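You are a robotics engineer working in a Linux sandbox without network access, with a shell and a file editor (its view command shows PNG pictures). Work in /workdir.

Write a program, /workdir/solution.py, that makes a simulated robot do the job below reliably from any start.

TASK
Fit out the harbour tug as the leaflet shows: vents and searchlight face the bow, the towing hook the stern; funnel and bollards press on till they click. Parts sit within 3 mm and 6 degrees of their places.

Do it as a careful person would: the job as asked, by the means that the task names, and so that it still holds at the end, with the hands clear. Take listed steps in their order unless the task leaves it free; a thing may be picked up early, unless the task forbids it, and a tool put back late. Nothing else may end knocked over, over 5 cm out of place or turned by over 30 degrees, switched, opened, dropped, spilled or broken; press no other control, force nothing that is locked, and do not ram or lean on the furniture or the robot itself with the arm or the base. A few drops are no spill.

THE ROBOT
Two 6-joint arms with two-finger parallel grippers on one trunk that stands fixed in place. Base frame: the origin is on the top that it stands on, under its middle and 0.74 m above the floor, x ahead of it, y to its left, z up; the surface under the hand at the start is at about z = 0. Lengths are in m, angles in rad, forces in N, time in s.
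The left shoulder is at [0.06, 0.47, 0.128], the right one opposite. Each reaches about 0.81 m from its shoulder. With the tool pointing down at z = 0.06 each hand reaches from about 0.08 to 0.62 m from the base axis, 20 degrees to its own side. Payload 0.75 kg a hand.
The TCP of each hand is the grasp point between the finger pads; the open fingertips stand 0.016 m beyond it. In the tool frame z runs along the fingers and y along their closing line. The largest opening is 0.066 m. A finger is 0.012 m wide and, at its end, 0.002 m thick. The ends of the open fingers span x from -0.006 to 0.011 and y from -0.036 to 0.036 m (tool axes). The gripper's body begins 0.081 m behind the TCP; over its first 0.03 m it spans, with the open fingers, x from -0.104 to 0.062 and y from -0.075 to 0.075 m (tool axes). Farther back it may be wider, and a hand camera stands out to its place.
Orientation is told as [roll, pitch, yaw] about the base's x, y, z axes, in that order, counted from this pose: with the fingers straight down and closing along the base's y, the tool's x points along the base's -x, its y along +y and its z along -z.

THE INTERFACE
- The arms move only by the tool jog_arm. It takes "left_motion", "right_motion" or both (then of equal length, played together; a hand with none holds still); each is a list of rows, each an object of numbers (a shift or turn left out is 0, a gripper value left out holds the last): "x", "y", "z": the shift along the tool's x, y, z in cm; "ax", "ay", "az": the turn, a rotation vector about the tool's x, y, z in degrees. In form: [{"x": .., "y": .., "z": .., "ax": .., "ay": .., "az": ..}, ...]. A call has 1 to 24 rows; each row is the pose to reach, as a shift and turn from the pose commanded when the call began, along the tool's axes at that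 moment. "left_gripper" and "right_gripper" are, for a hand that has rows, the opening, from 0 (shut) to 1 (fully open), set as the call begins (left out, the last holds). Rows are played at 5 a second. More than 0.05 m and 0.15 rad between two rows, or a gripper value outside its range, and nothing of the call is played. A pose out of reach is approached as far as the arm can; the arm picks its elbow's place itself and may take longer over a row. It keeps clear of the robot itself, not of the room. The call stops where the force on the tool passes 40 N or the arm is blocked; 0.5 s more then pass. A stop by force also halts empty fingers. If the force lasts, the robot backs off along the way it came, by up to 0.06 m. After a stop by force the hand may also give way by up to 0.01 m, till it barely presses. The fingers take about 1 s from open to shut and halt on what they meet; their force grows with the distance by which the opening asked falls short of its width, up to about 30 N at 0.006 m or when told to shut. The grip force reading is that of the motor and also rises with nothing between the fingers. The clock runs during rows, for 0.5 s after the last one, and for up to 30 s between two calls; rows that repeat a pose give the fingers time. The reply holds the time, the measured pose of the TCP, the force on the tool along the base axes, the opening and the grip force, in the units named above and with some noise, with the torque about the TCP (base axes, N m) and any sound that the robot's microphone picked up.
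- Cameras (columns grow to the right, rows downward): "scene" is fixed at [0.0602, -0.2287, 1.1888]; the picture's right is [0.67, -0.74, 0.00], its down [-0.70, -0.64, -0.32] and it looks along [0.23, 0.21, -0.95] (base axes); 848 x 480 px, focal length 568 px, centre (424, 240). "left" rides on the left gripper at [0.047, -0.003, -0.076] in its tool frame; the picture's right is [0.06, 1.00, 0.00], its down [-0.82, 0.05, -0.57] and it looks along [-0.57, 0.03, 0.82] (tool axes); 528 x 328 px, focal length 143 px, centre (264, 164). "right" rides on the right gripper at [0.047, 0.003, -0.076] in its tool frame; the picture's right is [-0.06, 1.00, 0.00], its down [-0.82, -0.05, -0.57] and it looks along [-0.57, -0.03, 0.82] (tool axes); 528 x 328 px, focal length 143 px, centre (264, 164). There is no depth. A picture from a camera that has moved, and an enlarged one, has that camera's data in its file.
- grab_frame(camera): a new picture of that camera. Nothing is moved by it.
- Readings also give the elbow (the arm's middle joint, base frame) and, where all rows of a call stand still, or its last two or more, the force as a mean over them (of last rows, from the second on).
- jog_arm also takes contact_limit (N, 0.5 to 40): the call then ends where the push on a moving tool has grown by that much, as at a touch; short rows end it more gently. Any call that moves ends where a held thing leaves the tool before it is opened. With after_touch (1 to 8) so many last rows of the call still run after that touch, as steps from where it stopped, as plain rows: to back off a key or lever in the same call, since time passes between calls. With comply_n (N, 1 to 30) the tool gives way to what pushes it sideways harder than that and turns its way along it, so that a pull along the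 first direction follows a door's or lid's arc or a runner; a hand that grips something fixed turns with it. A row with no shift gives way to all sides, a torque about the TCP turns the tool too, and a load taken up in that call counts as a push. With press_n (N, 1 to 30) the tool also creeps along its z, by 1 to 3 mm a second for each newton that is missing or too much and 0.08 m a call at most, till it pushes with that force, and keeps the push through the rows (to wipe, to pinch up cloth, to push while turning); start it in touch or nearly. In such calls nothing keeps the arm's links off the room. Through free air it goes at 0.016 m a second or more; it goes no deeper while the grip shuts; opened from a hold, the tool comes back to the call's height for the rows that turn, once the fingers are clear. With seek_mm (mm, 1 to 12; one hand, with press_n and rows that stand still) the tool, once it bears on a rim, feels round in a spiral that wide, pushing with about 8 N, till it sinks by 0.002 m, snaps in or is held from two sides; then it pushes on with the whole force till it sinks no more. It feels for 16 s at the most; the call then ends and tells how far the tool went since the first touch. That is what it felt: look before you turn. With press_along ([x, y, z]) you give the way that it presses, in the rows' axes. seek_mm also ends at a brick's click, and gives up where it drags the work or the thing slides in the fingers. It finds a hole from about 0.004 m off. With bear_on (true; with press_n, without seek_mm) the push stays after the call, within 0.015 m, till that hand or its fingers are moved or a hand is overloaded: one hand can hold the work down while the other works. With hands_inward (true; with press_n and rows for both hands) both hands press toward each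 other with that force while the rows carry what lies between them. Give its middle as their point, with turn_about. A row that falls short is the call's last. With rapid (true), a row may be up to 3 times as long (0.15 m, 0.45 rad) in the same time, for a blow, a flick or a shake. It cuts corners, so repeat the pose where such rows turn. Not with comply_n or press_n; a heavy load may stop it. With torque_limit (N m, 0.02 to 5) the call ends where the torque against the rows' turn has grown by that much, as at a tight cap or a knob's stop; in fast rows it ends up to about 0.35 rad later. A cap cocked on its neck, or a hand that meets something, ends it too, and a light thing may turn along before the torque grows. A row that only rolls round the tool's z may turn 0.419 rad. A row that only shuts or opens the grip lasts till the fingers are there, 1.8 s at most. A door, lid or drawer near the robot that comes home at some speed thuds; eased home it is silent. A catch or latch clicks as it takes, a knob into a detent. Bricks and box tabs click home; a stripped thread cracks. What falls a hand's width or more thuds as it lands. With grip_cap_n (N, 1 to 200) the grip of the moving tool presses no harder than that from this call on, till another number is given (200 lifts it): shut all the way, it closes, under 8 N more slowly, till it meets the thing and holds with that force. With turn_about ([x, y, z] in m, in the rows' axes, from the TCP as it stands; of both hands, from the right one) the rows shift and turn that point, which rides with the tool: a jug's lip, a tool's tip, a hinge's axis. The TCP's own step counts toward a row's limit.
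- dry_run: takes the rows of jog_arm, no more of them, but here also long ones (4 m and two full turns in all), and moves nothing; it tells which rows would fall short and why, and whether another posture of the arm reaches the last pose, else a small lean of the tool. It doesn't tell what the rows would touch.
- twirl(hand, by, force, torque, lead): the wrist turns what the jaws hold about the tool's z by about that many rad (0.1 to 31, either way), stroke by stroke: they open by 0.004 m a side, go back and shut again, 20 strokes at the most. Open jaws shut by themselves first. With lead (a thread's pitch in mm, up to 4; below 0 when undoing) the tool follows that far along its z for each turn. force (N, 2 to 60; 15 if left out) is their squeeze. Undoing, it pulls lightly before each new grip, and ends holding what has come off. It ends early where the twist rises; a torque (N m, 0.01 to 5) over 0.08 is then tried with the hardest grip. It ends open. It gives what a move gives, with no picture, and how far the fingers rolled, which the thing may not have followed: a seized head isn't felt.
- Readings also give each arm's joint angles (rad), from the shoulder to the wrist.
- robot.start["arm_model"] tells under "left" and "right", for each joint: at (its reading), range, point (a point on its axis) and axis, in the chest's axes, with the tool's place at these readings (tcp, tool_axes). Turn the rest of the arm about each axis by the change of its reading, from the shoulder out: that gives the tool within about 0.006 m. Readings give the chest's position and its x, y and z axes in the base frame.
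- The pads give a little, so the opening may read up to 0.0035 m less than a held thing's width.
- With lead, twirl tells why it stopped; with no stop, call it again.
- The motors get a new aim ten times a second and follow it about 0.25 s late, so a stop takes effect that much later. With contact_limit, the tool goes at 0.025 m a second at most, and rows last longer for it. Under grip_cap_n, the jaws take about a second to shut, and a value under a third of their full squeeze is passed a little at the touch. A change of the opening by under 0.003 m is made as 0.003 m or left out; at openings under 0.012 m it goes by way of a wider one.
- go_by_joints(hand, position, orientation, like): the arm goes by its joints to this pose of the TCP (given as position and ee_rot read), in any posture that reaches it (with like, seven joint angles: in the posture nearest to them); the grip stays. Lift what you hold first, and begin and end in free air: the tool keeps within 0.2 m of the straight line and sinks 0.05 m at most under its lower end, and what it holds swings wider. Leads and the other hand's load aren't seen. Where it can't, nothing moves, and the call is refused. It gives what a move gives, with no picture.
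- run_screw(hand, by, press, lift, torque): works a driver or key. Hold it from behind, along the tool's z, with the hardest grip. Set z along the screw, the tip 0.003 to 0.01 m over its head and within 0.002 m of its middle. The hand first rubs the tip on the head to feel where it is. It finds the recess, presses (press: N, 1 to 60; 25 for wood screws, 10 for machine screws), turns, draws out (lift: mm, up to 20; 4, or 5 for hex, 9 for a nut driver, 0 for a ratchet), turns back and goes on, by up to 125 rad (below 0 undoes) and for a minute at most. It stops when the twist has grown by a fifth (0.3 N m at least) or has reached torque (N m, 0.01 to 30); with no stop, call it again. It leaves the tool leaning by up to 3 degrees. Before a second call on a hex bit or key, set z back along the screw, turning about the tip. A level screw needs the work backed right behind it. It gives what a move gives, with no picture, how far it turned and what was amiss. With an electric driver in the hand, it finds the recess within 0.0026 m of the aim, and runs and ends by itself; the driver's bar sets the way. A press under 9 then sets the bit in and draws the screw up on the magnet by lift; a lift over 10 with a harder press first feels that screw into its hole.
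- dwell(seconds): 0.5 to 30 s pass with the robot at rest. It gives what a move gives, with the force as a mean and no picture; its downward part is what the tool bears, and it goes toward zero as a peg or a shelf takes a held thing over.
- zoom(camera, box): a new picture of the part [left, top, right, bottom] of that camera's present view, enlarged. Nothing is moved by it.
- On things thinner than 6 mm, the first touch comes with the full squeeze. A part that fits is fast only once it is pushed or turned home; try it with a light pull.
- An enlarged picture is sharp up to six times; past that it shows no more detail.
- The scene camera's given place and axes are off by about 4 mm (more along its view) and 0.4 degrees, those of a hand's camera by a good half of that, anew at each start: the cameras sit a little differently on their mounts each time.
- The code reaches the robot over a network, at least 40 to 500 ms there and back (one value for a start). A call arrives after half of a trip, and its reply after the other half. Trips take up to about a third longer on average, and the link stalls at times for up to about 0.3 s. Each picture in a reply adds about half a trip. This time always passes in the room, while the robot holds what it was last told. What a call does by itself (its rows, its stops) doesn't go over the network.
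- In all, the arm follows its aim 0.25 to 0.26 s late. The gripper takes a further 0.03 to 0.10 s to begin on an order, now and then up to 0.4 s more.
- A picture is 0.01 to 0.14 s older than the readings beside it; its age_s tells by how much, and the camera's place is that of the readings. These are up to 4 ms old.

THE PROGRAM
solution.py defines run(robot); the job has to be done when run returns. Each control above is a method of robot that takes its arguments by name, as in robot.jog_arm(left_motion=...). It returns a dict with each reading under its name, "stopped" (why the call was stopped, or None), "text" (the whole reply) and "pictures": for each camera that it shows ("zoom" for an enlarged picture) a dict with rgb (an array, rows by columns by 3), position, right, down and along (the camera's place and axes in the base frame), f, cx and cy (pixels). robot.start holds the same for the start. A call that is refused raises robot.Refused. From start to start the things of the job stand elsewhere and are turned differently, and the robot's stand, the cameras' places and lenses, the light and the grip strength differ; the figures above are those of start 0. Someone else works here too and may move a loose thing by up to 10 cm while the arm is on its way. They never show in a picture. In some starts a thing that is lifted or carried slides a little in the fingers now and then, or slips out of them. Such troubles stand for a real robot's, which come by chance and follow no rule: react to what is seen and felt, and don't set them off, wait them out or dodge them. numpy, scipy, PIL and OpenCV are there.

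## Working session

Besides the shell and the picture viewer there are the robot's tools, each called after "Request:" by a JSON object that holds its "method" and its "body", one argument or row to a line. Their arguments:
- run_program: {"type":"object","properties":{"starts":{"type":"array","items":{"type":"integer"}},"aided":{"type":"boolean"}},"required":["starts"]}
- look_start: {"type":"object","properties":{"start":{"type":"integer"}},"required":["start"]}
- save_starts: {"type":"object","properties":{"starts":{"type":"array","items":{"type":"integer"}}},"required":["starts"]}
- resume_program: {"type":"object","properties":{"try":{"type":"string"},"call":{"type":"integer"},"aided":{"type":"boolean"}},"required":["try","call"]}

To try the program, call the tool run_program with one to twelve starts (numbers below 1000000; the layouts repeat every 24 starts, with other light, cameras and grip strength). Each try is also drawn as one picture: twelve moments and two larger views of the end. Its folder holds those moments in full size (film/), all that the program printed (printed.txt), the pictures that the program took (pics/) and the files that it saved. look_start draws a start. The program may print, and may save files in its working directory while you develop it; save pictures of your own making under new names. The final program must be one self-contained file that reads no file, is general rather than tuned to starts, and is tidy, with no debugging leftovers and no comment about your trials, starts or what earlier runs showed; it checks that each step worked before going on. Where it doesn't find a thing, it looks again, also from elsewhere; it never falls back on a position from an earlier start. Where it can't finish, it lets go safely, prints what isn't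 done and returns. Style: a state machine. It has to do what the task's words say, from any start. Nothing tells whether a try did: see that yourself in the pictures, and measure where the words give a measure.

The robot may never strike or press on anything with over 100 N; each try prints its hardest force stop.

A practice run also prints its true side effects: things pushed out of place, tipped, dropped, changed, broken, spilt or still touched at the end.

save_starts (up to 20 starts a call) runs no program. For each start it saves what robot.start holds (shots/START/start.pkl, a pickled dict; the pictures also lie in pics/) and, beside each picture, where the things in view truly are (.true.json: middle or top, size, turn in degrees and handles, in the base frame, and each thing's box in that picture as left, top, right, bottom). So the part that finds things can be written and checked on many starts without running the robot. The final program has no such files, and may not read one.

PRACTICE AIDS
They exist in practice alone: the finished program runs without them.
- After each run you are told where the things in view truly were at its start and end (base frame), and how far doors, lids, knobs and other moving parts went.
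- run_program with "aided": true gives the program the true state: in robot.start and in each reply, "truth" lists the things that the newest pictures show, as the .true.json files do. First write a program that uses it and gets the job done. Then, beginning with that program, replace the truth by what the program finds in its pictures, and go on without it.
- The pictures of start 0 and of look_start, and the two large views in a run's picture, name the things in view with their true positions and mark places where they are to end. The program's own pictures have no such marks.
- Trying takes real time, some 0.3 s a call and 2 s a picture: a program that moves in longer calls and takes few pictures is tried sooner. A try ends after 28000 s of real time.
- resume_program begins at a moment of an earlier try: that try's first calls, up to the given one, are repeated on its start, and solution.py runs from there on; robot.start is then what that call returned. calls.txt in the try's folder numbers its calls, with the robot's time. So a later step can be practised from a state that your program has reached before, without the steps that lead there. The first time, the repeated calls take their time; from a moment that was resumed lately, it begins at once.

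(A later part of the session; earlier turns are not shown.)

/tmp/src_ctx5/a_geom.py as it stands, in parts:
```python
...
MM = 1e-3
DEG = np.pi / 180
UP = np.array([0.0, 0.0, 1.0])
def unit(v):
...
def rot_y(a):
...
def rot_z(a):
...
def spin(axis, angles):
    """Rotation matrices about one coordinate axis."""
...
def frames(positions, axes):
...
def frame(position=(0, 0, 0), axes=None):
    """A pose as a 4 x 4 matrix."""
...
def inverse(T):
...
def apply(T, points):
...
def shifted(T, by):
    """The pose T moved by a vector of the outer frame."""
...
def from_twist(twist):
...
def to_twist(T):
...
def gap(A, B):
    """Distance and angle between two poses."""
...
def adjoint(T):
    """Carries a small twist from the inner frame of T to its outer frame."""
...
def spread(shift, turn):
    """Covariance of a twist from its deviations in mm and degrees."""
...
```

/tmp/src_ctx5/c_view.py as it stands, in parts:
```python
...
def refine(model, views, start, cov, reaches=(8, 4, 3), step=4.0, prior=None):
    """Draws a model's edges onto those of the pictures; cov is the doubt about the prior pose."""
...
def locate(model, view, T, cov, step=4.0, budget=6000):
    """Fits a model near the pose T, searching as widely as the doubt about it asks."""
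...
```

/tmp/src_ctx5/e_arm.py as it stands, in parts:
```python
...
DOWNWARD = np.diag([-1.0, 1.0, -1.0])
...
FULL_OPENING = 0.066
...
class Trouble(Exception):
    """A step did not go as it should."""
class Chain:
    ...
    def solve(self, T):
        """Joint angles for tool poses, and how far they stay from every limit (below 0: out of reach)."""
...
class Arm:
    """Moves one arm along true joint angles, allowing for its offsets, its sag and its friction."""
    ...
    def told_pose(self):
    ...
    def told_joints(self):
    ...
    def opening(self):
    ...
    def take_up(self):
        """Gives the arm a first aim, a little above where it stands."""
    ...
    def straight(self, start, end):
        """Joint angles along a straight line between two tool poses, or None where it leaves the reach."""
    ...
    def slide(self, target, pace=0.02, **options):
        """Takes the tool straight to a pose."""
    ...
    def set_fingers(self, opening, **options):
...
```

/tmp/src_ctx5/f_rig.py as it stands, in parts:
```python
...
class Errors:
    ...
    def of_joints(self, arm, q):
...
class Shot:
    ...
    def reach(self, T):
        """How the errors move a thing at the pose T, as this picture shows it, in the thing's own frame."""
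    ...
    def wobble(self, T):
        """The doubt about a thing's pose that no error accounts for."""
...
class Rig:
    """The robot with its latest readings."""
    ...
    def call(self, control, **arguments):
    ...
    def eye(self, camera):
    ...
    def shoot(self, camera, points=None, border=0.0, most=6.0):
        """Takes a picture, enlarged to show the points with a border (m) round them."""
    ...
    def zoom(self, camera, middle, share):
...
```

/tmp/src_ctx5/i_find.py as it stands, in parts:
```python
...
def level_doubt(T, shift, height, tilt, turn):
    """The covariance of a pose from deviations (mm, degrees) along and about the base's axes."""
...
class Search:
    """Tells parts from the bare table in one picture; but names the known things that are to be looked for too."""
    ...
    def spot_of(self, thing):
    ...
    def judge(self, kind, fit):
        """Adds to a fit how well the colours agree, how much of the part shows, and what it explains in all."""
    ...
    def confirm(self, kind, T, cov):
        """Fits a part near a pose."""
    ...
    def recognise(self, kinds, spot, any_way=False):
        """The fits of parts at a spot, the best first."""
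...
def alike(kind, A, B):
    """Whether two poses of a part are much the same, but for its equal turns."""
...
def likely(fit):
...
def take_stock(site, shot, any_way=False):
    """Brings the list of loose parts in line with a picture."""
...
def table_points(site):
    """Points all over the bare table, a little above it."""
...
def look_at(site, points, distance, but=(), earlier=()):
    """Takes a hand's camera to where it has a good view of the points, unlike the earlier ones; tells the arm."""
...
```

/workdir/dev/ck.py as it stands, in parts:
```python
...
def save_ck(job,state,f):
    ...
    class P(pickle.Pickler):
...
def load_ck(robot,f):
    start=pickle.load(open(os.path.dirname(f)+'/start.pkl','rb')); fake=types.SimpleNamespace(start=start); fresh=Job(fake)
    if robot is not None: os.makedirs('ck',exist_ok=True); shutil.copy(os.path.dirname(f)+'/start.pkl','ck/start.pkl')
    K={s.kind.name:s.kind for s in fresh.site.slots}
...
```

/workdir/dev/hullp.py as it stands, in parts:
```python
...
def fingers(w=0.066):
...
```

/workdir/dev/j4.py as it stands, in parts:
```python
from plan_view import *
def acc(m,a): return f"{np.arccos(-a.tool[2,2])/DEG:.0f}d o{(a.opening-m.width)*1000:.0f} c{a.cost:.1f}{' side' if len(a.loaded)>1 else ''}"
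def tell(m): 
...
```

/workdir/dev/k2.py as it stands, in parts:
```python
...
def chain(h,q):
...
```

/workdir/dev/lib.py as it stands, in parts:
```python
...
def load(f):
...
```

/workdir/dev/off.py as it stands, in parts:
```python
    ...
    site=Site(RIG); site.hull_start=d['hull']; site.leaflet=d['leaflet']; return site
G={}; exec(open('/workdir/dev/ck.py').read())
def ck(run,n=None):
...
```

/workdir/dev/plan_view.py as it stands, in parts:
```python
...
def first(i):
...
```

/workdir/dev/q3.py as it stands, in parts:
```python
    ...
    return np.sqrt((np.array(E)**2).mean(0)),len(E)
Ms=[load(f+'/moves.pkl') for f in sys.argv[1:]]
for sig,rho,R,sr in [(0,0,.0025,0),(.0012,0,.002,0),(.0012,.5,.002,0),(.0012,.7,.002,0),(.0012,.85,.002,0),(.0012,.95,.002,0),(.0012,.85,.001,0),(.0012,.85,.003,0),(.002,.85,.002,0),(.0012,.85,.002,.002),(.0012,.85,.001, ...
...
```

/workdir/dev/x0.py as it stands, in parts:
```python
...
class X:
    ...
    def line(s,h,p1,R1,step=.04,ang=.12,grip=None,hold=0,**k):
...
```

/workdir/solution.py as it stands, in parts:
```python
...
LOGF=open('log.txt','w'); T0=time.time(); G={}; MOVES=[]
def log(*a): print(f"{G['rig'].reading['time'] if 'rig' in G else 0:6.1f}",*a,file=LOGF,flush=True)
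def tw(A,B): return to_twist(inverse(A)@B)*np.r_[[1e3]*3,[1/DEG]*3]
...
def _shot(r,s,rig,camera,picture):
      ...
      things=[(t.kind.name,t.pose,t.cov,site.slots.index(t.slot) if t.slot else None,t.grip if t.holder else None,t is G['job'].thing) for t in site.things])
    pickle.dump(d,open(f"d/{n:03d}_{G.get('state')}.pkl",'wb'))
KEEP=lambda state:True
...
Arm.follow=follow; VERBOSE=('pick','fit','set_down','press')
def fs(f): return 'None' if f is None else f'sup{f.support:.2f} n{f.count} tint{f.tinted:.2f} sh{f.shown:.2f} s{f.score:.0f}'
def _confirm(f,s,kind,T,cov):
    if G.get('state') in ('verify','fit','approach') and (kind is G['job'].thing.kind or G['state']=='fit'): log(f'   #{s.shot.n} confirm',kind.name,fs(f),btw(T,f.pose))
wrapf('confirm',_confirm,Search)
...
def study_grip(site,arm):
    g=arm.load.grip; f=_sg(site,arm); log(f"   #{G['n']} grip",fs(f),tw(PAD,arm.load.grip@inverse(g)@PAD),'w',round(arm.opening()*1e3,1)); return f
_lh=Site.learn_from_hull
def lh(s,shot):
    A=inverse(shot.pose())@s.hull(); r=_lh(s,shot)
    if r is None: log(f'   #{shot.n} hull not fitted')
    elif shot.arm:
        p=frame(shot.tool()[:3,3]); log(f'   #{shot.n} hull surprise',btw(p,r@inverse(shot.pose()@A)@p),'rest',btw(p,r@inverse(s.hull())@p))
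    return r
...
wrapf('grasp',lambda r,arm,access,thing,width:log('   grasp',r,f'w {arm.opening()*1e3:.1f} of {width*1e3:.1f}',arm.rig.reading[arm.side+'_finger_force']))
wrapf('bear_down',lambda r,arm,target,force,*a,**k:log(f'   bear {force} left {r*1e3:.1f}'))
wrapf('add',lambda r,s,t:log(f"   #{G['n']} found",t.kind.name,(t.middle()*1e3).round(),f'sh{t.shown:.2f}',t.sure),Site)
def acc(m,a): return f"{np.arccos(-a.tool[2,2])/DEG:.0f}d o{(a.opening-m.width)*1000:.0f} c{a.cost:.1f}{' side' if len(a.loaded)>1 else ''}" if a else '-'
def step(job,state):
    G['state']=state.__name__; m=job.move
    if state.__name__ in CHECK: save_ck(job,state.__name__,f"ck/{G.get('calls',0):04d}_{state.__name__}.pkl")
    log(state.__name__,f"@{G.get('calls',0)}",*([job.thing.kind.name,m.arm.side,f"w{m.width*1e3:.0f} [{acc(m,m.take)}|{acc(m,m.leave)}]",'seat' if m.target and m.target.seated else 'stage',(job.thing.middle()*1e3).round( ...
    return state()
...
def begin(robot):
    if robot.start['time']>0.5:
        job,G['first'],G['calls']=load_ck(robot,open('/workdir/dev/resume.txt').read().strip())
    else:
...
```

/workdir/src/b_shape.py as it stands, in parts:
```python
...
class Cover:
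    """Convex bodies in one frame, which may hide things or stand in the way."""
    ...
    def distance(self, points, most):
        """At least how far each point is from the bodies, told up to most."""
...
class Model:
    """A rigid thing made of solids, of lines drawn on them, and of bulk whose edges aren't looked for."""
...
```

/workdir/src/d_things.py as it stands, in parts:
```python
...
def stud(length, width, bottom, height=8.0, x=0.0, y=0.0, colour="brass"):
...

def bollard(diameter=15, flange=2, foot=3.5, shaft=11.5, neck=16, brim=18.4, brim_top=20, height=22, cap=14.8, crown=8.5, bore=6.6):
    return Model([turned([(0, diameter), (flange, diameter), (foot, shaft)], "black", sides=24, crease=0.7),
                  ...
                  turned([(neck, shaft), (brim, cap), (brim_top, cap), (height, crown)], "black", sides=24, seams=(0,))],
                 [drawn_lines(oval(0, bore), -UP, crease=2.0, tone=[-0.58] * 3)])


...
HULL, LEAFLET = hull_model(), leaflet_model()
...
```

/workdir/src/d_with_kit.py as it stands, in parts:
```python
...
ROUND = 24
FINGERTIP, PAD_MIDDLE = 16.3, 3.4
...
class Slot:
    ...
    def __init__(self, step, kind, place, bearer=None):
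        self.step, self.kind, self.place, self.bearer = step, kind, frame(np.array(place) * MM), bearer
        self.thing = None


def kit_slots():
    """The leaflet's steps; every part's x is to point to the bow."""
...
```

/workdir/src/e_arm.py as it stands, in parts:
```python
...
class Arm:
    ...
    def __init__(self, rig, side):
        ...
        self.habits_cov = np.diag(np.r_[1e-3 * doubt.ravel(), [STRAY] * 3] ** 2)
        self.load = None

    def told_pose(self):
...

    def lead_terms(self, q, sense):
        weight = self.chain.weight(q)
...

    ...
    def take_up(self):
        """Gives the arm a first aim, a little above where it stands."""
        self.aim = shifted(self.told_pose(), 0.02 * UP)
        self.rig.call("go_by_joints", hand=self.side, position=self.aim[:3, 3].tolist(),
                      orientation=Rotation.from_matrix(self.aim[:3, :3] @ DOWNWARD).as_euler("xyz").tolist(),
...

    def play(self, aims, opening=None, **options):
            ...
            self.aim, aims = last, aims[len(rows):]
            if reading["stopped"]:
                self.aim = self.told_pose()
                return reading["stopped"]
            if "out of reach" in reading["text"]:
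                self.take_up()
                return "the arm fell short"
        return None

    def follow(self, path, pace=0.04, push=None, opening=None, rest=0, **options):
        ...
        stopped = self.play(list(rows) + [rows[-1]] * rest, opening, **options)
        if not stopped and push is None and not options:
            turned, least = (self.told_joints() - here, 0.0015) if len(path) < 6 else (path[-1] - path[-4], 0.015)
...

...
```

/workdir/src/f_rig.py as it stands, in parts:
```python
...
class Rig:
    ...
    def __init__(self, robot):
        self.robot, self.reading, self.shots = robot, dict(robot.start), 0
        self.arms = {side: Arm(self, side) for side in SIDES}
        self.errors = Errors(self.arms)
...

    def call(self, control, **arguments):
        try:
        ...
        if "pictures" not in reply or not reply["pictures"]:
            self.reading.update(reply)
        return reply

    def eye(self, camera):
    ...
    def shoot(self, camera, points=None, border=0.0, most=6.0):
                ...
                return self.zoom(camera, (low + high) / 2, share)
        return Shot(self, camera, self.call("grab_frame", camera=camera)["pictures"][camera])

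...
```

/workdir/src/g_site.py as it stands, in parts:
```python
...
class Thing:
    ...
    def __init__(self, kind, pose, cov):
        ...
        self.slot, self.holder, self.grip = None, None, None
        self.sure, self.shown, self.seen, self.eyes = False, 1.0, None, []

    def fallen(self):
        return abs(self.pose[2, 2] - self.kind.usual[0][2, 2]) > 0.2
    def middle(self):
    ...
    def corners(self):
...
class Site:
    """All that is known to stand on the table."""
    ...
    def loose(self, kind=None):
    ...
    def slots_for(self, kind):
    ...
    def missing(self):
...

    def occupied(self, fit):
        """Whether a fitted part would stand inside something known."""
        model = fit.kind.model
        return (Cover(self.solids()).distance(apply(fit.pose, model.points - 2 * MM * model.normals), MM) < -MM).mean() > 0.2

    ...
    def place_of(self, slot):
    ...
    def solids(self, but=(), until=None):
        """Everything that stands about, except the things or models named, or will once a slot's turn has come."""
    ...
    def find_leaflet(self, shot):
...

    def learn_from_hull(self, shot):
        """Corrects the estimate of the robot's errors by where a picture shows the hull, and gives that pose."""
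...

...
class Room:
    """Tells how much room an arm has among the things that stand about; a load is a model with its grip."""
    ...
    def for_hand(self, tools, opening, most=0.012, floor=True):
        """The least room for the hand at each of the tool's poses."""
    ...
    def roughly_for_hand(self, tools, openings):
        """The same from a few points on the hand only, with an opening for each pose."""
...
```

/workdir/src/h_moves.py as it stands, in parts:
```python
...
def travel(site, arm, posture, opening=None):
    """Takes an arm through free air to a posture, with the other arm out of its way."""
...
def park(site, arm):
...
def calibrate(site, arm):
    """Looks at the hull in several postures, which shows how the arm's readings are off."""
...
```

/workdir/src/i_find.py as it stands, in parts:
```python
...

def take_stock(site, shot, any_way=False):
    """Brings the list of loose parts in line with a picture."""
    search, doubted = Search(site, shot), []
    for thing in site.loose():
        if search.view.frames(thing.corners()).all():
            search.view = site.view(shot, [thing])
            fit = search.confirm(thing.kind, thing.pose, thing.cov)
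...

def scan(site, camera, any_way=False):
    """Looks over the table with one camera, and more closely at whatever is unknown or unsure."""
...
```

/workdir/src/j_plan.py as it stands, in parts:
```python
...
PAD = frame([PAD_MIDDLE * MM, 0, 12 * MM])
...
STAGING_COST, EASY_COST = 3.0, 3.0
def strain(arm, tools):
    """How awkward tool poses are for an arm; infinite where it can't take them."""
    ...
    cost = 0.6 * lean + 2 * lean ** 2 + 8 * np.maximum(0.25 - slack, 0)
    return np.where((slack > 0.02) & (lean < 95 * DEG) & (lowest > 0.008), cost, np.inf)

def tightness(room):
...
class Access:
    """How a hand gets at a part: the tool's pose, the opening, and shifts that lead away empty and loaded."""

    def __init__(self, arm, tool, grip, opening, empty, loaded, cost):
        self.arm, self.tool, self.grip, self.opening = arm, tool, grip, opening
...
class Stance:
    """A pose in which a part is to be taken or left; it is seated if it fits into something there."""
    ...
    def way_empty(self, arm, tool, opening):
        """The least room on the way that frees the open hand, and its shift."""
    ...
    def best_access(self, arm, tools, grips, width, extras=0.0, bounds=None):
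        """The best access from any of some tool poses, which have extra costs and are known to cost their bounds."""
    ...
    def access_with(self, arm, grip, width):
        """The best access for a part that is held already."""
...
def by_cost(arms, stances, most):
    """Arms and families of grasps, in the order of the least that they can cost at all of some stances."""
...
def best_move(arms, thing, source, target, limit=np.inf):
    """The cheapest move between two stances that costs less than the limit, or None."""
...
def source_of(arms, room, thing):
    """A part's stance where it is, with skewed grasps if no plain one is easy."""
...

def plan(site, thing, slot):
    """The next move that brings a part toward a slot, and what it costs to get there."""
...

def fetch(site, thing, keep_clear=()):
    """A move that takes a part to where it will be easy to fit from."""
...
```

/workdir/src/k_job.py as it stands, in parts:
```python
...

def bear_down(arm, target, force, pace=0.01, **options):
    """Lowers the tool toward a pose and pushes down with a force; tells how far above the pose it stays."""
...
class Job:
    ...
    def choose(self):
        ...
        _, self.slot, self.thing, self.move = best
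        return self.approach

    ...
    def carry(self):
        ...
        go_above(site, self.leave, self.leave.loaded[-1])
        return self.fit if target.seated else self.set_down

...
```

```bash
cd /workdir && python3 - <<'E'
p='/workdir/src/d_things.py'; s=open(p).read()
s=s.replace("tone=[-0.58] * 3","tone=[0.58] * 3").replace("foot=3.5, shaft=11.5, neck=16, brim=18.4, brim_top=20, height=22, cap=14.8, crown=8.5","foot=3.4, shaft=11.5, neck=16, brim=18.3, brim_top=20.1, height=21.9, cap=14.6, crown=9.5")
open(p,'w').write(s)

p='/workdir/src/e_arm.py'; s=open(p).read()
s=s.replace("        self.load = None\n","        self.load, self.adrift, self.shunned = None, True, []\n")
s=s.replace('''        """Gives the arm a first aim, a little above where it stands."""
        self.aim = shifted(self.told_pose(), 0.02 * UP)
''','''        """Gives the arm a known aim, a little above where it stands."""
        self.aim, self.adrift = shifted(self.told_pose(), 0.02 * UP), False
''')
s=s.replace('''            if reading["stopped"]:
                self.aim = self.told_pose()
                return reading["stopped"]
            if "out of reach" in reading["text"]:
                self.take_up()
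                return "the arm fell short"
''','''            if reading["stopped"] or "out of reach" in reading["text"]:
                self.aim, self.adrift = self.told_pose(), True
                return reading["stopped"] or "the arm fell short"
''')
s=s.replace("        if not stopped and push is None and not options:","        if not self.adrift and push is None and not options:")
s=s.replace('''    def lead_terms(''','''    def pushes_down(self):
        return self.rig.reading[self.side + "_force"][2]

    def lead_terms(''')
open(p,'w').write(s)

p='/workdir/src/f_rig.py'; s=open(p).read()
s=s.replace("        self.robot, self.reading, self.shots = robot, dict(robot.start), 0\n","        self.robot, self.reading, self.shots, self.clicks = robot, dict(robot.start), 0, 0\n")
s=s.replace('''            self.reading.update(reply)
''','''            self.reading.update(reply)
        self.clicks += any(line.startswith("heard") and ("snap" in line or "click" in line) for line in reply["text"].splitlines())
''')
open(p,'w').write(s)

p='/workdir/src/j_plan.py'; s=open(p).read()
s=s.replace('''    return np.where((slack > 0.02) & (lean < 95''','''    for failed in arm.shunned:
        near = np.linalg.norm(tools[..., :3, 3] - failed[:3, 3], axis=-1) < 0.025
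        cost = cost + 2.5 * near * np.exp(8 * ((tools[..., :3, :3] * failed[:3, :3]).sum((-1, -2)) - 3))
    return np.where((slack > 0.02) & (lean < 95''')
a=s.index("def plan("); b=s.index("def fetch(")
s=s[:a]+'''def plan(site, kind):
    """The next move that brings a part of a kind toward a slot, what it costs to get there, and the slot."""
    arms, best = list(site.rig.arms.values()), (None, np.inf, None)
    sources = {thing: source_of(arms, Room(site.solids([thing])), thing) for thing in site.loose(kind)}
    room = Room(site.solids(list(sources)))
    pairs = itertools.product(sources.items(), [(slot, Stance(room, kind, site.place_of(slot), True)) for slot in site.slots_for(kind)])
    pairs = sorted(pairs, key=lambda pair: min((bound for bound, _, _ in by_cost(arms, (pair[0][1], pair[1][1]), 1)), default=np.inf))
    for (thing, source), (slot, target) in pairs:
        move = best_move(arms, thing, source, target, best[1] - 0.3)
        best = (move, move.cost, slot) if move else best
    for (thing, source), (slot, target) in pairs:
        staging = STAGING_COST * (1 + thing.moves)
        if best[1] < staging + 4 * kind.clicks or best[0] and not best[0].target.seated:
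            break
        move, cost = move_by_stages(site, thing, source, target, best[1] - staging)
        best = (move, cost + staging, slot) if move else best
    return best


'''+s[b:]
s+='''

def place_for_load(site, arm, width):
    """A stance on the open table, and its access, in which the part can be left that an arm holds."""
    thing, room = arm.load, Room(site.solids())
    places = free_places(site, thing, ())
    for rest in sorted(thing.kind.rests, key=lambda rest: -rest[2, 2]):
        poses = np.array([frame(place, turn) @ rest for _, place in places for turn in spin(2, np.arange(12) * np.pi / 6)])
        strains = strain(arm, poses[:, None] @ thing.kind.equals @ inverse(thing.grip)).min(1)
        costs = strains + np.repeat([cost for cost, _ in places], 12)
        for k in np.argsort(costs)[:min(8, (strains < 2 * EASY_COST).sum())]:
            stance = Stance(room, thing.kind, poses[k])
            access = stance.access_with(arm, thing.grip, width)
            if access:
                return stance, access
    return None, None
'''
open(p,'w').write(s)

p='/workdir/src/g_site.py'; s=open(p).read()
s=s.replace("        self.sure, self.shown, self.seen, self.eyes = False, 1.0, None, []\n","        self.sure, self.shown, self.seen, self.eyes = False, 1.0, None, []\n        self.moves, self.vetted = 0, False\n")
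s=s.replace('''    def learn_from_hull(self, shot):''','''    def fitted(self):
        return [slot for slot in self.slots if slot.thing]

    def learn_from_hull(self, shot):''')
open(p,'w').write(s)

p='/workdir/src/d_with_kit.py'; s=open(p).read()
s=s.replace('''        self.thing = None


def kit''','''        self.thing, self.clicked, self.tries = None, not kind.clicks, 0
        studs = [solid for solid in (bearer.kind.model if bearer else HULL).solids
                 if np.linalg.norm((solid.corners.mean(0) - self.place[:3, 3]) * [1, 1, 0.1]) < MM and solid.colour in ("brass", "wood")]
        self.stud = Model(studs) if studs else None


def kit''')
open(p,'w').write(s)
E
cat > src/k_hand.py <<'E'

# ---------------------------------------------------------------- handling a part


def in_tool(grip, shift, turn):
    """The covariance of a held part's pose from deviations (mm, degrees) along and about the axes at the pads."""
    carry = adjoint(inverse(grip) @ PAD)
    return carry @ spread(shift, turn) @ carry.T


def go(arm, target, pace=0.02, **options):
    stopped = arm.slide(target, pace, **options)
    if stopped:
        raise Trouble(stopped)


def ease_to(arm, target, within, tries):
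    """Takes the tool straight to a pose, and corrects what it misses by along the base's axes."""
    for _ in range(tries):
        go(arm, target, 0.012)
        if (np.abs(arm.pose()[:3, 3] - target[:3, 3]) < np.array(within) * MM).all():
            break


def go_above(site, access, shift, opening=None):
    travel(site, access.arm, access.arm.chain.solve(shifted(access.tool, shift))[0], opening)


def back_off(site, arm):
    """Takes a hand that was stopped into free air by the roomiest way."""
    here, room, choices = arm.pose(), Room(site.solids()), []
    for way in (UP, unit(UP - here[:3, 2]), -here[:3, 2]):
        if arm.straight(here, shifted(here, 0.05 * way)) is not None:
            tools = frames(here[:3, 3] + np.outer([0.01, 0.02, 0.035, 0.05], way), here[:3, :3])
            choices.append((room.for_hand(tools, arm.opening()).sum(), way))
    if choices:
        arm.slide(shifted(here, 0.05 * max(choices, key=lambda choice: choice[0])[1]))
    arm.take_up()


def holds(arm, width):
    return abs(arm.opening() - width + 0.5 * MM) < max(4 * MM, 0.12 * width) and arm.opening() > 2.5 * MM


def grasp(access, thing, width):
    """Closes the fingers on a part; tells whether they hold it."""
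    arm = access.arm
    if abs(arm.opening() - access.opening) > 1.5 * MM:
        arm.set_fingers(access.opening)
    go(arm, shifted(access.tool, 0.012 * unit(access.empty)))
    ease_to(arm, access.tool, (1.5, 1.5, 1.2), 3)
    missed = to_twist(inverse(access.tool @ PAD) @ arm.pose() @ PAD) * [1, 0, 1, 0, 1, 0]
    arm.set_fingers(0.0)
    thing.grip = PAD @ inverse(from_twist(missed)) @ inverse(PAD) @ access.grip
    return holds(arm, width)


def study_grip(site, arm):
    """Finds in a picture how the part sits in the fingers; gives the fit, or None if it can't be made out."""
    thing = arm.load
    shot = site.rig.shoot(arm.side, apply(arm.pose() @ thing.grip, thing.model.box), 0.012)
    search, T, best = Search(site, shot, [thing]), shot.tool() @ thing.grip, None
    for doubt in (((0.7, 0.4, 0.7), (1.0, 1.5, 1.0)), ((3.0, 0.6, 3.0), (2.0, 9.0, 2.0)), ((5.0, 1.0, 5.0), (6.0, 20.0, 6.0))):
        if not best or best.support < 0.55 or doubt[0][0] < 4:
            fit = search.judge(thing.kind, locate(thing.model, search.view, T, in_tool(thing.grip, *doubt), 3.0, 3000))
            best = fit if not best or fit.score > 1.12 * best.score + 3 else best
    if best.support < 0.42:
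        return None
    thing.grip = inverse(shot.tool()) @ best.pose
    return best


def study_ground(site, arm, slot):
    """Where pictures show the hull or the part to be that bears a slot."""
    hull = site.learn_from_hull(site.rig.zoom(arm.side, np.array([264, 110]), 0.67))
    if not slot.bearer:
        return site.hull() if hull is None else hull
    bearer = slot.bearer.thing
    fit = Search(site, site.rig.shoot(arm.side, bearer.corners(), 0.008), [bearer]).confirm(bearer.kind, bearer.pose, bearer.cov)
    return fit.pose if fit.support > 0.5 else bearer.pose


def study_stud(site, arm, slot, ground):
    """Corrects the pose of what bears a slot by a close look at its stud."""
    shot = site.rig.shoot(arm.side, apply(ground, slot.stud.box), 0.012)
    view = site.view(shot, [slot.bearer.thing if slot.bearer else HULL])
    fit = refine(slot.stud, [view], ground, spread([0.6, 0.6, 0.05], [0.01, 0.01, 0.01]), (10, 6, 4), 3.0)
    return fit.pose if fit.support > 0.5 and fit.count > 25 else ground


def bear_down(arm, target, force, pace=0.01, rest=0):
    """Lowers the tool toward a pose and pushes down with a force; tells how far above the pose it stays."""
    path = arm.straight(arm.pose(), target)
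    if path is None:
        raise Trouble("the way leaves the arm's reach")
    stopped = arm.follow(np.r_[path, path[-1:]], pace, push=-force * UP, rest=rest)
    if stopped:
        raise Trouble(stopped)
    return arm.pose()[2, 3] - target[2, 3]


def stop_pushing(arm):
    go(arm, arm.pose(), push=0 * UP)


def press_home(arm, forces):
    """Pushes straight down, harder each time, till a click is heard; tells whether one was."""
    rig, here, clicks = arm.rig, arm.pose(), arm.rig.clicks
    for force in forces:
        bear_down(arm, frame([*here[:2, 3], arm.pose()[2, 3] - 0.5 * MM], here[:3, :3]), force, 0.012, 2)
        if rig.clicks > clicks or arm.pushes_down() > 32:
            break
    stop_pushing(arm)
    return rig.clicks > clicks


def rise_over(seat, pose, model):
    """How far the highest corner of a part's underside stands above its seat."""
    return apply(inverse(seat) @ pose, model.box[::2])[:, 2].max()


class Hunch:
    """Where, beside the place that the pictures gave, a seat may truly lie."""

    STEP, CATCH = 0.25 * MM, 1.1 * MM

    def __init__(self):
        self.offsets = np.stack(np.meshgrid(*[np.arange(-20, 21) * self.STEP] * 2, [0.0], indexing="ij"), -1)[:, :, 0]
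        squares = (self.offsets ** 2).sum(-1)
        self.odds = np.exp(-0.5 * squares / (0.8 * MM) ** 2) + 0.04 * np.exp(-0.5 * squares / (2 * MM) ** 2)

    def best(self):
        return self.offsets.reshape(-1, 3)[cv2.GaussianBlur(self.odds, (0, 0), 0.7 * self.CATCH / self.STEP).argmax()]

    def rule_out(self, offset):
        self.odds *= 1 - 0.85 / (1 + (np.linalg.norm((self.offsets - offset)[..., :2], axis=-1) / self.CATCH) ** 6)


def try_seat(site, arm, seat, hunch, force):
    """Lowers the held part once where its seat most likely is; tells whether it went all the way down."""
    thing, entry = arm.load, arm.load.kind.entry
    tool = shifted(seat, hunch.best()) @ inverse(thing.grip)
    ease_to(arm, shifted(tool, (entry + 3.5 * MM) * UP), (0.6, 0.6, 1.5), 3)
    left = bear_down(arm, shifted(tool, max(0.3 * entry, entry - 6 * MM) * UP), 2.5)
    offset, sank = (arm.pose() @ thing.grip - seat)[:3, 3], left < min(0.7 * entry, 6 * MM) - 2.6 * MM
    if sank:
        here = arm.pose()
        bear_down(arm, frame([*here[:2, 3], tool[2, 3]], here[:3, :3]), force)
        study_grip(site, arm)
        if rise_over(seat, arm.pose() @ thing.grip, thing.model) < min(0.45 * entry, 3.5 * MM):
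            return True
    hunch.rule_out(offset)
    here = arm.pose()
    go(arm, shifted(here, (entry + 4 * MM - apply(inverse(seat) @ here @ thing.grip, thing.model.box)[:, 2].min()) * UP))
    return False


def misplacement(kind, seat, pose):
    """How far and by what angle a part is from its seat, allowing for its equal turns."""
    shift = np.linalg.norm(apply(seat, kind.model.centre) - apply(pose, kind.model.centre))
    if kind.turns == ROUND:
        return shift, np.arccos(min(seat[:3, 2] @ pose[:3, 2], 1))
    return shift, min(gap(seat @ equal, pose)[1] for equal in kind.equals)


def study_seated(site, shot, thing, seat):
    """Fits a part at its seat and about it; gives the better fit, and whether that has the part in its place."""
    search, kind = Search(site, shot, [thing]), thing.kind
    best = None
    for pose, doubt in ((seat, (0.5, 0.3, 0.5, 2.0)), (shifted(seat, 0.4 * kind.entry * UP), (1.5, 0.4 * kind.entry / MM, 4.0, 4.0))):
        fit = search.judge(kind, locate(kind.model, search.view, pose, level_doubt(pose, *doubt) + shot.wobble(pose), 3.0, 2500))
        best = fit if not best or fit.score > 1.1 * best.score + 2 else best
    shift, turn = misplacement(kind, seat, best.pose)
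    return best, best.support > 0.5 and shift < 2.4 * MM and turn < 5 * DEG
E
git mv 2>/dev/null; rm -f src/k_job.py; cat > src/l_job.py <<'E'

# ---------------------------------------------------------------- the job


class Job:
    """The state machine: each state does one step, checks it, and gives the next state."""

    MOST_TRIES, MOST_SEARCHES, MOST_TROUBLES = 10, 4, 40

    def __init__(self, robot):
        self.rig = Rig(robot)
        self.site = Site(self.rig)
        self.arms = list(self.rig.arms.values())
        self.slot = self.move = self.thing = self.arm = self.seat = self.hunch = None
        self.searches = self.troubles = self.repeats = self.pecks = 0
        self.upset = False

    def wake(self):
        for arm in self.arms:
            arm.take_up()
        for arm in self.arms:
            park(self.site, arm)
        return self.find_hull

    def find_hull(self):
        site = self.site
        shot = self.rig.shoot("scene")
        if not site.find_hull(shot):
            raise Trouble("the hull is not to be seen")
        site.find_leaflet(shot)
        site.learn_from_hull(self.rig.shoot("scene", apply(site.hull(), HULL.box), 0.03))
        for arm in self.arms:
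            calibrate(site, arm)
            park(site, arm)
        site.find_leaflet(shot)
        return self.survey

    def survey(self):
        """Looks over the whole table from above."""
        site = self.site
        for arm in self.arms:
            park(site, arm)
        site.unseen = table_points(site)
        scan(site, "scene", self.upset)
        return self.inspect

    def inspect(self):
        """Takes a hand's camera to one part that is unsure, or to one place that has been hidden."""
        site = self.site
        unsure = [thing for thing in site.loose() if not thing.sure and len(thing.eyes) < 3]
        if unsure:
            thing = min(unsure, key=lambda thing: min(np.linalg.norm(thing.middle() - arm.pose()[:3, 3]) for arm in self.arms))
            arm = look_at(site, apply(thing.pose, thing.model.points[::5]), 0.19 + 0.05 * bool(site.missing()), [thing], thing.eyes)
            thing.eyes.append(self.rig.eye(arm.side if arm else "scene")[:3, 3])
        elif site.missing() and len(site.unseen):
            near = np.linalg.norm(site.unseen[:, None] - site.unseen, axis=2) < 0.07
            best = np.argmax(near.sum(1) / (0.3 + np.linalg.norm(site.unseen - site.hull()[:3, 3], axis=1)) ** 4)
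            arm = look_at(site, site.unseen[near[best]], 0.25)
            site.unseen = site.unseen[np.linalg.norm(site.unseen - site.unseen[best], axis=1) > 0.03]
        else:
            return self.choose
        if arm:
            scan(site, arm.side, self.upset)
        return self.inspect

    def look_about(self):
        """Looks for a part near the hand, when it isn't where it was thought to be."""
        if self.thing in self.site.things:
            self.site.things.remove(self.thing)
        scan(self.site, self.arm.side, self.upset)
        return self.survey if self.thing.kind in self.site.missing() else self.inspect

    def choose(self):
        """Plans the next move: one that keeps a later part within reach, or else one for the next slot."""
        site, move = self.site, None
        slot = next((slot for slot in site.slots if not slot.thing), None)
        if slot is None:
            return self.review
        if not site.loose(slot.kind):
            self.searches, self.upset = self.searches + 1, self.upset or self.searches > 0
            return self.survey if self.searches <= self.MOST_SEARCHES else self.give_up
        slot.tries += 1
        if slot.tries > self.MOST_TRIES:
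            return self.give_up
        for thing in site.loose() if slot.step > 2 else ():
            if not move and not thing.vetted and thing.kind is not slot.kind:
                move = forestall(site, thing)
                thing.vetted = not move
        if not move:
            move, cost, self.slot = plan(site, slot.kind)
            for thing in site.loose(slot.kind) if cost > 3 * EASY_COST else ():
                other = make_room(site, thing) or (None if move else fetch(site, thing))
                if other:
                    move = other
                    break
        if not move:
            for thing in site.loose(slot.kind):
                thing.sure, thing.eyes = False, []
            return self.inspect
        self.move, self.thing, self.arm, self.repeats = move, move.thing, move.arm, 0
        return self.approach

    def approach(self):
        """Takes the hand near the part, and has a last look at how that lies."""
        site, thing, move = self.site, self.thing, self.move
        go_above(site, move.take, move.take.empty, move.take.opening)
        held = inverse(thing.pose) @ move.take.tool
        if not look_again(site, self.rig.shoot(self.arm.side, thing.corners(), 0.03), thing):
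            return self.look_about
        stance = Stance(Room(site.solids([thing])), thing.kind, thing.pose)
        take = stance.best_access(self.arm, (thing.pose @ held)[None], [move.take.grip], move.width)
        self.repeats += 1
        if not take or take.cost > move.take.cost + EASY_COST or self.repeats > 3:
            return self.choose
        shift, turn = gap(shifted(take.tool, take.empty), shifted(move.take.tool, move.take.empty))
        move.take = take
        return self.approach if shift > 0.012 or turn > 0.15 else self.pick

    def pick(self):
        thing, arm, take = self.thing, self.arm, self.move.take
        go(arm, shifted(take.tool, take.empty))
        if not grasp(take, thing, self.move.width):
            arm.set_fingers(take.opening)
            go(arm, shifted(take.tool, take.empty))
            arm.shunned.append(take.tool)
            self.upset = True
            return self.look_about
        thing.holder, arm.load, self.repeats = arm, thing, 0
        for shift in take.loaded:
            go(arm, shifted(take.tool, shift))
        return self.carry

    def carry(self):
        """Takes the part to just over its target, or over the open table if it sits badly in the fingers."""
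        move, arm = self.move, self.arm
        self.repeats += 1
        leave = self.repeats < 5 and move.target.access_with(arm, self.thing.grip, move.width)
        if not leave or leave.cost > move.leave.cost + 2 * EASY_COST:
            move.target, leave = place_for_load(self.site, arm, move.width)
            if not leave:
                return self.give_up
        move.leave = leave
        go_above(self.site, leave, leave.loaded[-1])
        return self.align

    def align(self):
        """Looks at how the part sits in the fingers, and at where it is to go."""
        site, move, arm, thing = self.site, self.move, self.arm, self.thing
        if not holds(arm, move.width) and arm.opening() < 2.5 * MM:
            raise Trouble("the part is gone from the fingers")
        study_grip(site, arm)
        shift, turn = gap(move.leave.grip, thing.grip)
        if (shift > 4 * MM or turn > 6 * DEG) and self.repeats < 6:
            return self.carry
        self.seat = move.leave.tool @ move.leave.grip
        if not move.target.seated:
            return self.set_down
        ground = study_ground(site, arm, self.slot)
        ground = study_stud(site, arm, self.slot, ground) if self.slot.stud else ground
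        self.seat = ground @ self.slot.place @ inverse(move.target.pose) @ self.seat
        self.hunch, self.pecks = self.hunch if self.repeats > 1 and self.hunch else Hunch(), self.pecks if self.repeats > 1 else 0
        return self.insert

    def set_down(self):
        thing, arm = self.thing, self.arm
        tool = self.seat @ inverse(thing.grip)
        go(arm, shifted(tool, 0.008 * UP))
        bear_down(arm, shifted(tool, -MM * UP), 1.0, 0.006)
        self.let_go()
        thing.pose, thing.cov = self.seat, level_doubt(self.seat, 3, 0.5, 0.4, 4)
        thing.moves, thing.vetted = thing.moves + 1, True
        return self.choose

    def insert(self):
        """Makes one try at the seat; after a miss the grip is looked at anew."""
        site, thing, arm, slot = self.site, self.thing, self.arm, self.slot
        clicks, self.pecks = self.rig.clicks, self.pecks + 1
        if try_seat(site, arm, self.seat, self.hunch, 5.0 + min(2 * slot.tries, 8)):
            slot.clicked = not thing.kind.clicks or self.rig.clicks > clicks or press_home(arm, (12, 18, 24))
            thing.slot, slot.thing, self.hunch = slot, thing, None
            self.let_go()
            thing.pose, thing.cov, self.repeats = self.seat, level_doubt(self.seat, 0.4, 0.3, 0.3, 0.7), 0
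            return self.verify
        study_grip(site, arm)
        shift, turn = gap(self.move.leave.grip, thing.grip)
        if self.pecks % 6 and shift < 4 * MM and turn < 6 * DEG:
            return self.insert
        go(arm, shifted(arm.pose(), 0.02 * UP))
        if self.pecks >= 18:
            arm.shunned.append(self.move.leave.tool)
            self.repeats = 5
        return self.carry

    def let_go(self):
        thing, arm = self.thing, self.arm
        stop_pushing(arm)
        thing.pose, thing.holder, arm.load = arm.pose() @ thing.grip, None, None
        arm.set_fingers(self.move.leave.opening)
        go(arm, shifted(arm.pose(), self.move.leave.empty))

    def verify(self):
        """Looks whether the part sits in its place, a second time from elsewhere if it doesn't seem to."""
        site, thing, slot, arm = self.site, self.thing, self.slot, self.arm
        if self.repeats:
            arm = look_at(site, apply(thing.pose, thing.model.points[::5]), 0.17, [thing], thing.eyes) or arm
        seat = study_ground(site, arm, slot) @ slot.place
        seat = min(seat @ thing.kind.equals, key=lambda pose: gap(pose, thing.pose)[1])
        shot = self.rig.shoot(arm.side, apply(seat, thing.model.box), 0.014)
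        fit, seated = study_seated(site, shot, thing, seat)
        thing.eyes, self.repeats = [shot.pose()[:3, 3]], self.repeats + 1
        if seated:
            thing.pose, self.searches = seat, 0
            return self.choose if slot.clicked else self.press
        if self.repeats < 2:
            return self.verify
        thing.slot, slot.thing, self.arm, self.upset = None, None, arm, True
        if not likely(fit):
            return self.look_about
        thing.pose, thing.cov = fit.pose, level_doubt(fit.pose, 1, 1, 2, 2)
        return self.choose

    def press(self):
        """Presses a part on with the shut fingertips."""
        site, thing, slot = self.site, self.thing, self.slot
        access = way_to_press(site, thing)
        if access is None:
            return self.give_up
        self.arm = arm = access.arm
        go_above(site, access, access.empty, 0.0)
        top = apply(study_ground(site, arm, slot) @ slot.place, thing.model.high * UP)
        tool = shifted(access.tool, top - apply(thing.pose, thing.model.high * UP))
        ease_to(arm, shifted(tool, 4 * MM * UP), (0.8, 0.8, 1.5), 3)
        bear_down(arm, tool, 4.0)
        slot.clicked, slot.tries, self.repeats = press_home(arm, (12, 18, 23, 27, 30)), slot.tries + 1, 0
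        go(arm, shifted(tool, access.empty))
        return self.verify if slot.clicked or slot.tries < self.MOST_TRIES else self.give_up

    def recover(self):
        """Gets the arms going again after a step went wrong."""
        site, arm, thing = self.site, self.arm, self.thing
        self.troubles += 1
        if self.troubles > self.MOST_TROUBLES or site.hull_start is None:
            return self.give_up
        dropped = arm and arm.load and arm.opening() < max(self.move.width - 6 * MM, 2.5 * MM)
        if arm and arm.load and not dropped:
            self.rig.call("dwell", seconds=1.0)
            dropped = arm.opening() < max(self.move.width - 6 * MM, 2.5 * MM)
        if dropped:
            thing.pose, thing.holder, arm.load, self.upset = arm.pose() @ thing.grip, None, None, True
            site.things.remove(thing)
        for one in self.arms:
            if one.adrift:
                back_off(site, one)
        if dropped:
            arm.set_fingers(FULL_OPENING)
            return self.look_about
        if arm and arm.load:
            arm.shunned.append(self.move.leave.tool)
            return self.carry
        if thing and thing.slot:
            self.repeats = 0
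            return self.verify
        if arm:
            arm.shunned.append(self.move.take.tool)
        return self.inspect

    def review(self):
        return self.finish

    def give_up(self):
        return self.finish

    def finish(self):
        for arm in self.arms:
            park(self.site, arm)
        undone = [slot.kind.name for slot in self.site.slots if not slot.thing or not slot.clicked]
        print("not fitted: " + ", ".join(undone) if undone else "the tug is fitted out")
        return None


def run(robot):
    job = Job(robot)
    state = job.wake
    while state:
        try:
            state = state()
        except Trouble:
            state = job.recover
E
python3 - <<'E'
p='/workdir/src/j_plan.py'; s=open(p).read()
s+='''

def way_to_press(site, thing):
    """The best access for shut fingers to the top of a part that stands in its seat, or None."""
    top = apply(thing.pose, thing.model.high * UP)
    leans = [rot_z(turn) @ rot_y(lean) @ rot_z(twist) @ DOWNWARD for lean in (0, 0.12, 0.25) for turn in np.arange(12) * np.pi / 6
             for twist in ((0,) if lean == 0 else (0, np.pi / 2, np.pi, -np.pi / 2))]
    tools = frames(top - np.array(leans) @ [PAD_MIDDLE * MM, 0, FINGERTIP * MM], np.array(leans))
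    stance, found = Stance(Room(site.solids([thing])), thing.kind, thing.pose), []
    for arm in site.rig.arms.values():
        costs = strain(arm, tools) + tightness(stance.room.roughly_for_hand(tools, np.zeros(len(tools))))
        costs += np.linalg.norm(top - arm.chain.base[:3, 3]) * 4
        for k in np.argsort(costs)[:min(4, np.isfinite(costs).sum())]:
            room, empty = stance.way_empty(arm, shifted(tools[k], 6 * MM * UP), 0.0)
            if empty is not None:
                found.append(Access(arm, tools[k], None, 0.0, empty, None, costs[k] + tightness(room)))
    return min(found, key=lambda access: access.cost, default=None)
'''
open(p,'w').write(s)
p='/workdir/src/i_find.py'; s=open(p).read()
s=s.replace('''def scan(site''','''def look_again(site, shot, thing):
    """Corrects the pose of a part, and of those beside it, by a close picture; tells whether it is still there."""
    search, kind = Search(site, shot, [thing]), thing.kind
    best = search.confirm(kind, thing.pose, thing.cov)
    if thing.middle()[2] < 0.07:
        for fit in search.recognise([kind], search.spot_of(thing), thing.fallen()):
            if fit.score > (1.05 if alike(kind, fit.pose, thing.pose) else 1.2) * best.score and not site.occupied(fit, [thing]):
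                best = fit
    if not likely(best):
        return False
    thing.pose = min(best.pose @ kind.equals, key=lambda pose: gap(pose, thing.pose)[1])
    take_stock(site, shot, keep=[thing])
    return True


def scan(site''')
s=s.replace('''def take_stock(site, shot, any_way=False):
    """Brings the list of loose parts in line with a picture."""''','''def take_stock(site, shot, any_way=False, keep=()):
    """Brings the list of loose parts, other than those to keep, in line with a picture."""''')
s=s.replace("        if search.view.frames(thing.corners()).all():\n            search.view","        if thing not in keep and search.view.frames(thing.corners()).all():\n            search.view")
open(p,'w').write(s)
p='/workdir/src/g_site.py'; s=open(p).read()
s=s.replace("    def occupied(self, fit):","    def occupied(self, fit, but=()):").replace("return (Cover(self.solids()).distance(apply(fit.pose, model","return (Cover(self.solids(but)).distance(apply(fit.pose, model")
open(p,'w').write(s)
E
cat > dev/log.py <<'E'


# ---- development logging
import pickle,os,time,traceback
exec(open('/workdir/dev/ck.py').read())
np.set_printoptions(precision=1,suppress=True,linewidth=200)
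LOGF=open('log.txt','w'); T0=time.time(); G={}; MOVES=[]; EVENTS=[]
def log(*a): print(f"{G['rig'].reading['time'] if 'rig' in G else 0:6.1f}",*a,file=LOGF,flush=True)
def event(*a): EVENTS.append(f"{G['rig'].reading['time']:.0f}s "+' '.join(map(str,a))); log('EVENT',*a)
def tw(A,B): return to_twist(inverse(A)@B)*np.r_[[1e3]*3,[1/DEG]*3]
def btw(A,B): return np.r_[(B[:3,3]-A[:3,3])*1e3,Rotation.from_matrix(B[:3,:3]@A[:3,:3].T).as_rotvec()/DEG]
def wrapf(name,after,holder=None):
    f=getattr(holder,name) if holder else globals()[name]
    def g(*a,**k):
        r=f(*a,**k); after(r,*a,**k); return r
    setattr(holder,name,g) if holder else globals().__setitem__(name,g)
def _shot(r,s,rig,camera,picture):
    G['n']=n=s.n=s.number; site=G['site']; job=G['job']
    os.makedirs('d',exist_ok=True); d=dict(picture); d['rgb']=cv2.imencode('.jpg',picture['rgb'],[cv2.IMWRITE_JPEG_QUALITY,97])[1]
    d.update(cam=camera,est=s.pose(),tool=s.tool() if s.arm else None,opening=s.opening if s.arm else None,hull=site.hull() if site.hull_start is not None else None,leaflet=site.leaflet,
      arms=[(a.side,p) for a,p in s.postures.items()],doubt0=s.reach(np.eye(4))@rig.errors.cov@s.reach(np.eye(4)).T,state=G.get('state'),slot=site.slots.index(job.slot) if job.slot else None,seat=job.seat,
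      things=[(t.kind.name,t.pose,t.cov,site.slots.index(t.slot) if t.slot else None,t.grip if t.holder else None,t is job.thing) for t in site.things])
    pickle.dump(d,open(f"d/{n:03d}_{G.get('state')}.pkl",'wb'))
wrapf('__init__',_shot,Shot)
def _call(r,s,control,**k):
    G['calls']=G.get('calls',0)+1
    if r.get('stopped'): log('   STOP',control,r['stopped'])
    for l in r.get('text','').split('\n'):
        if l.startswith('heard') or l and not l.startswith(('time','left','right','chest','stop')) and control not in('zoom','grab_frame'):
            log('   TEXT',l)
            if 'thud' in l: event('thud in',G.get('state'),G['job'].thing.kind.name if G['job'].thing else '')
wrapf('call',_call,Rig)
_follow=Arm.follow
def follow(s,path,pace=.04,push=None,*a,**k):
    q0,a0=s.told_joints(),s.motors.solve(s.aim)[0]; r=_follow(s,path,pace,push,*a,**k); P=np.atleast_2d(path)
    MOVES.append(dict(side=s.side,t=s.rig.reading['time'],q0=q0,a0=a0,path=P-s.rig.errors.of_joints(s,P),q=s.told_joints(),aim=s.motors.solve(s.aim)[0],push=push,pace=pace,stopped=r,state=G.get('state'),load=bool(s.load),force=s.rig.reading[s.side+'_force']))
    if G.get('state') in VERBOSE: log('      move',btw(s.chain.pose(P[-1]),s.pose()),f"push {-push[2]:.0f}" if push is not None else '',s.rig.reading[s.side+'_force'] if push is not None else '')
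    return r
Arm.follow=follow; VERBOSE=('pick','insert','set_down','press','nudge')
def fs(f): return 'None' if f is None else f'sup{f.support:.2f} n{f.count} tint{f.tinted:.2f} sh{f.shown:.2f} s{f.score:.0f}'
def _confirm(f,s,kind,T,cov):
    if G.get('state') in ('verify','align','press') or G.get('state')=='approach' and T is G['job'].thing.pose: log(f'   #{s.shot.n} confirm',kind.name,fs(f),btw(T,f.pose))
wrapf('confirm',_confirm,Search)
_sg=study_grip
def study_grip(site,arm):
    g=arm.load.grip; f=_sg(site,arm); log(f"   #{G['n']} grip",fs(f),tw(PAD,arm.load.grip@inverse(g)@PAD),'w',round(arm.opening()*1e3,1))
    if f is None: event('grip not seen',arm.load.kind.name,G['n'])
    return f
_lh=Site.learn_from_hull
def lh(s,shot):
    A=inverse(shot.pose())@s.hull(); r=_lh(s,shot)
    if r is None: log(f'   #{shot.n} hull not fitted')
    elif shot.arm:
        p=frame(shot.tool()[:3,3]); log(f'   #{shot.n} hull surprise',btw(p,r@inverse(shot.pose()@A)@p),'rest',btw(p,r@inverse(s.hull())@p))
    return r
Site.learn_from_hull=lh
wrapf('grasp',lambda r,access,thing,width:(log if r else event)('   grasp',r,thing.kind.name,f'w {access.arm.opening()*1e3:.1f} of {width*1e3:.1f}'))
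wrapf('bear_down',lambda r,arm,target,force,*a,**k:log(f'   bear {force} left {r*1e3:.1f}',*(['at',btw(G['job'].seat,arm.pose()@arm.load.grip)] if arm.load else [])))
wrapf('add',lambda r,s,t:log(f"   #{G['n']} found",t.kind.name,(t.middle()*1e3).round(),f'up{t.pose[2,2]:.1f} sh{t.shown:.2f}',t.sure),Site)
def _stud(r,site,arm,slot,ground): G['stud']=btw(ground@slot.place,r@slot.place)[:2]; log(f"   #{G['n']} stud",G['stud'])
wrapf('study_stud',_stud)
wrapf('try_seat',lambda r,site,arm,seat,hunch,force:log('   TRY',arm.load.kind.name,r,G['job'].pecks,btw(seat,arm.pose()@arm.load.grip),f'rise {rise_over(seat,arm.pose()@arm.load.grip,arm.load.model)*1e3:.1f} lean {np.arccos(-arm.pose()[2,2])/DEG:.0f}'))
wrapf('press_home',lambda r,arm,forces:(log if r else event)('   click',r,G['job'].thing.kind.name,G['state']))
wrapf('study_seated',lambda r,site,shot,thing,seat:(log if r[1] else event)(f'   #{shot.n} seated',r[1],thing.kind.name,fs(r[0]),btw(seat,r[0].pose)))
def acc(m,a): return f"{np.arccos(-a.tool[2,2])/DEG:.0f}d o{(a.opening-m.width)*1000:.0f} c{a.cost:.1f}{' side' if len(a.loaded)>1 else ''}" if a else '-'
def step(job,state):
    G['state']=state.__name__; m=job.move
    if state.__name__ in CHECK: save_ck(job,state.__name__,f"ck/{G.get('calls',0):04d}_{state.__name__}.pkl")
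    log(state.__name__,f"@{G.get('calls',0)}",*([job.thing.kind.name,m.arm.side,f"w{m.width*1e3:.0f} [{acc(m,m.take)} sk{gap(m.take.tool@m.take.grip,m.thing.pose)[1]/DEG:.0f}|{acc(m,m.leave)}]",'seat' if m.target and m.target.seated else 'stage',(job.thing.middle()*1e3).round()] if state.__name__=='approach' else []))
    if state.__name__ in ('look_about','give_up','nudge'): event(state.__name__,job.thing.kind.name if job.thing else '')
    return state()
def finish(job):
    pickle.dump(MOVES,open('moves.pkl','wb')); print('; '.join(' '.join(e.split())[:70] for e in EVENTS)[:500]); print('fitted',sum(bool(s.thing) for s in job.site.slots),'time',job.rig.reading['time'],'real',round(time.time()-T0),'cpu',round(time.process_time()))
def begin(robot):
    if robot.start['time']>0.5:
        job,G['first'],G['calls']=load_ck(robot,open('/workdir/dev/resume.txt').read().strip())
    else:
        job=Job(robot); G['first']='wake'; os.makedirs('ck',exist_ok=True); pickle.dump(dict(robot.start),open('ck/start.pkl','wb'))
    G.update(job=job,rig=job.rig,site=job.site); return job
CHECK=('choose','align','survey','recover','look_about','verify')
E
cat > dev/rE.py <<'E'
def run(robot):
    job=begin(robot); state=getattr(job,G['first']); n=0
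    try:
        while state and n<450 and not os.path.exists('/workdir/dev/STOP'):
            n+=1
            try: state=step(job,state)
            except Trouble as t: event('TROUBLE',G['state'],job.thing.kind.name if job.thing else '',t); state=job.recover
    except Exception: log(traceback.format_exc()); print(traceback.format_exc()[-300:])
    finish(job)
E
dev/mk.sh dev/log.py dev/rE.py; python3 - <<'E'
import sys; sys.path.insert(0,'dev')
from plan_view import *
print([(s.kind.name,s.stud and (s.stud.size*1e3).round().tolist()) for s in kit_slots()])
job=first(3); site=job.site
t=time.time(); print(plan(site,site.slots[6].kind),time.time()-t)
for s in site.slots[:7]:
    th=site.loose(s.kind)[0]; th.pose=site.place_of(s); th.slot=s; s.thing=th
a=way_to_press(site,th); print(a.tool,a.cost,a.empty)
arm=job.arms[0]; th=site.loose()[0]; th.grip=inverse(th.kind.grasps[3]); arm.load=th; th.holder=arm; print(place_for_load(site,arm,.02)); print(Hunch().best())
E
```

```text
[('drive motor', None), ('ballast weight', None), ('battery pack', None), ('radio receiver', None), ('engine casing', None), ('deckhouse', None), ('bollard', [6.0, 6.0, 8.0]), ('bollard', [6.0, 6.0, 8.0]), ('bollard', [6.0, 6.0, 8.0]), ('bollard', [6.0, 6.0, 8.0]), ('anchor winch', [8.0, 18.0, 8.0]), ('lifeboat', [22.0, 6.0, 8.0]), ('towing post', [6.0, 6.0, 8.0]), ('cowl vent', [6.0, 6.0, 8.0]), ('cowl vent', [6.0, 6.0, 8.0]), ('funnel', [14.0, 14.0, 10.0]), ('wheelhouse', [24.0, 28.0, 8.0]), ('wheelhouse roof', [24.0, 28.0, 5.0]), ('searchlight', [6.0, 6.0, 8.0]), ('mast', [6.0, 6.0, 8.0])]
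(<lib.Move object at 0x7f2bfe4ea8b0>, np.float64(6.684970168403403), <lib.Slot object at 0x7f2c17188ef0>) 1.365083932876587
[[-1.      0.      0.      0.4092]
 [ 0.      1.      0.      0.216 ]
 [ 0.      0.     -1.      0.1162]
 [ 0.      0.      0.      1.    ]] 1.7111528279258184 [-0.    -0.     0.045]
(<lib.Stance object at 0x7f2bfe5456d0>, <lib.Access object at 0x7f2bfe0c4f50>)
[0. 0. 0.]
```

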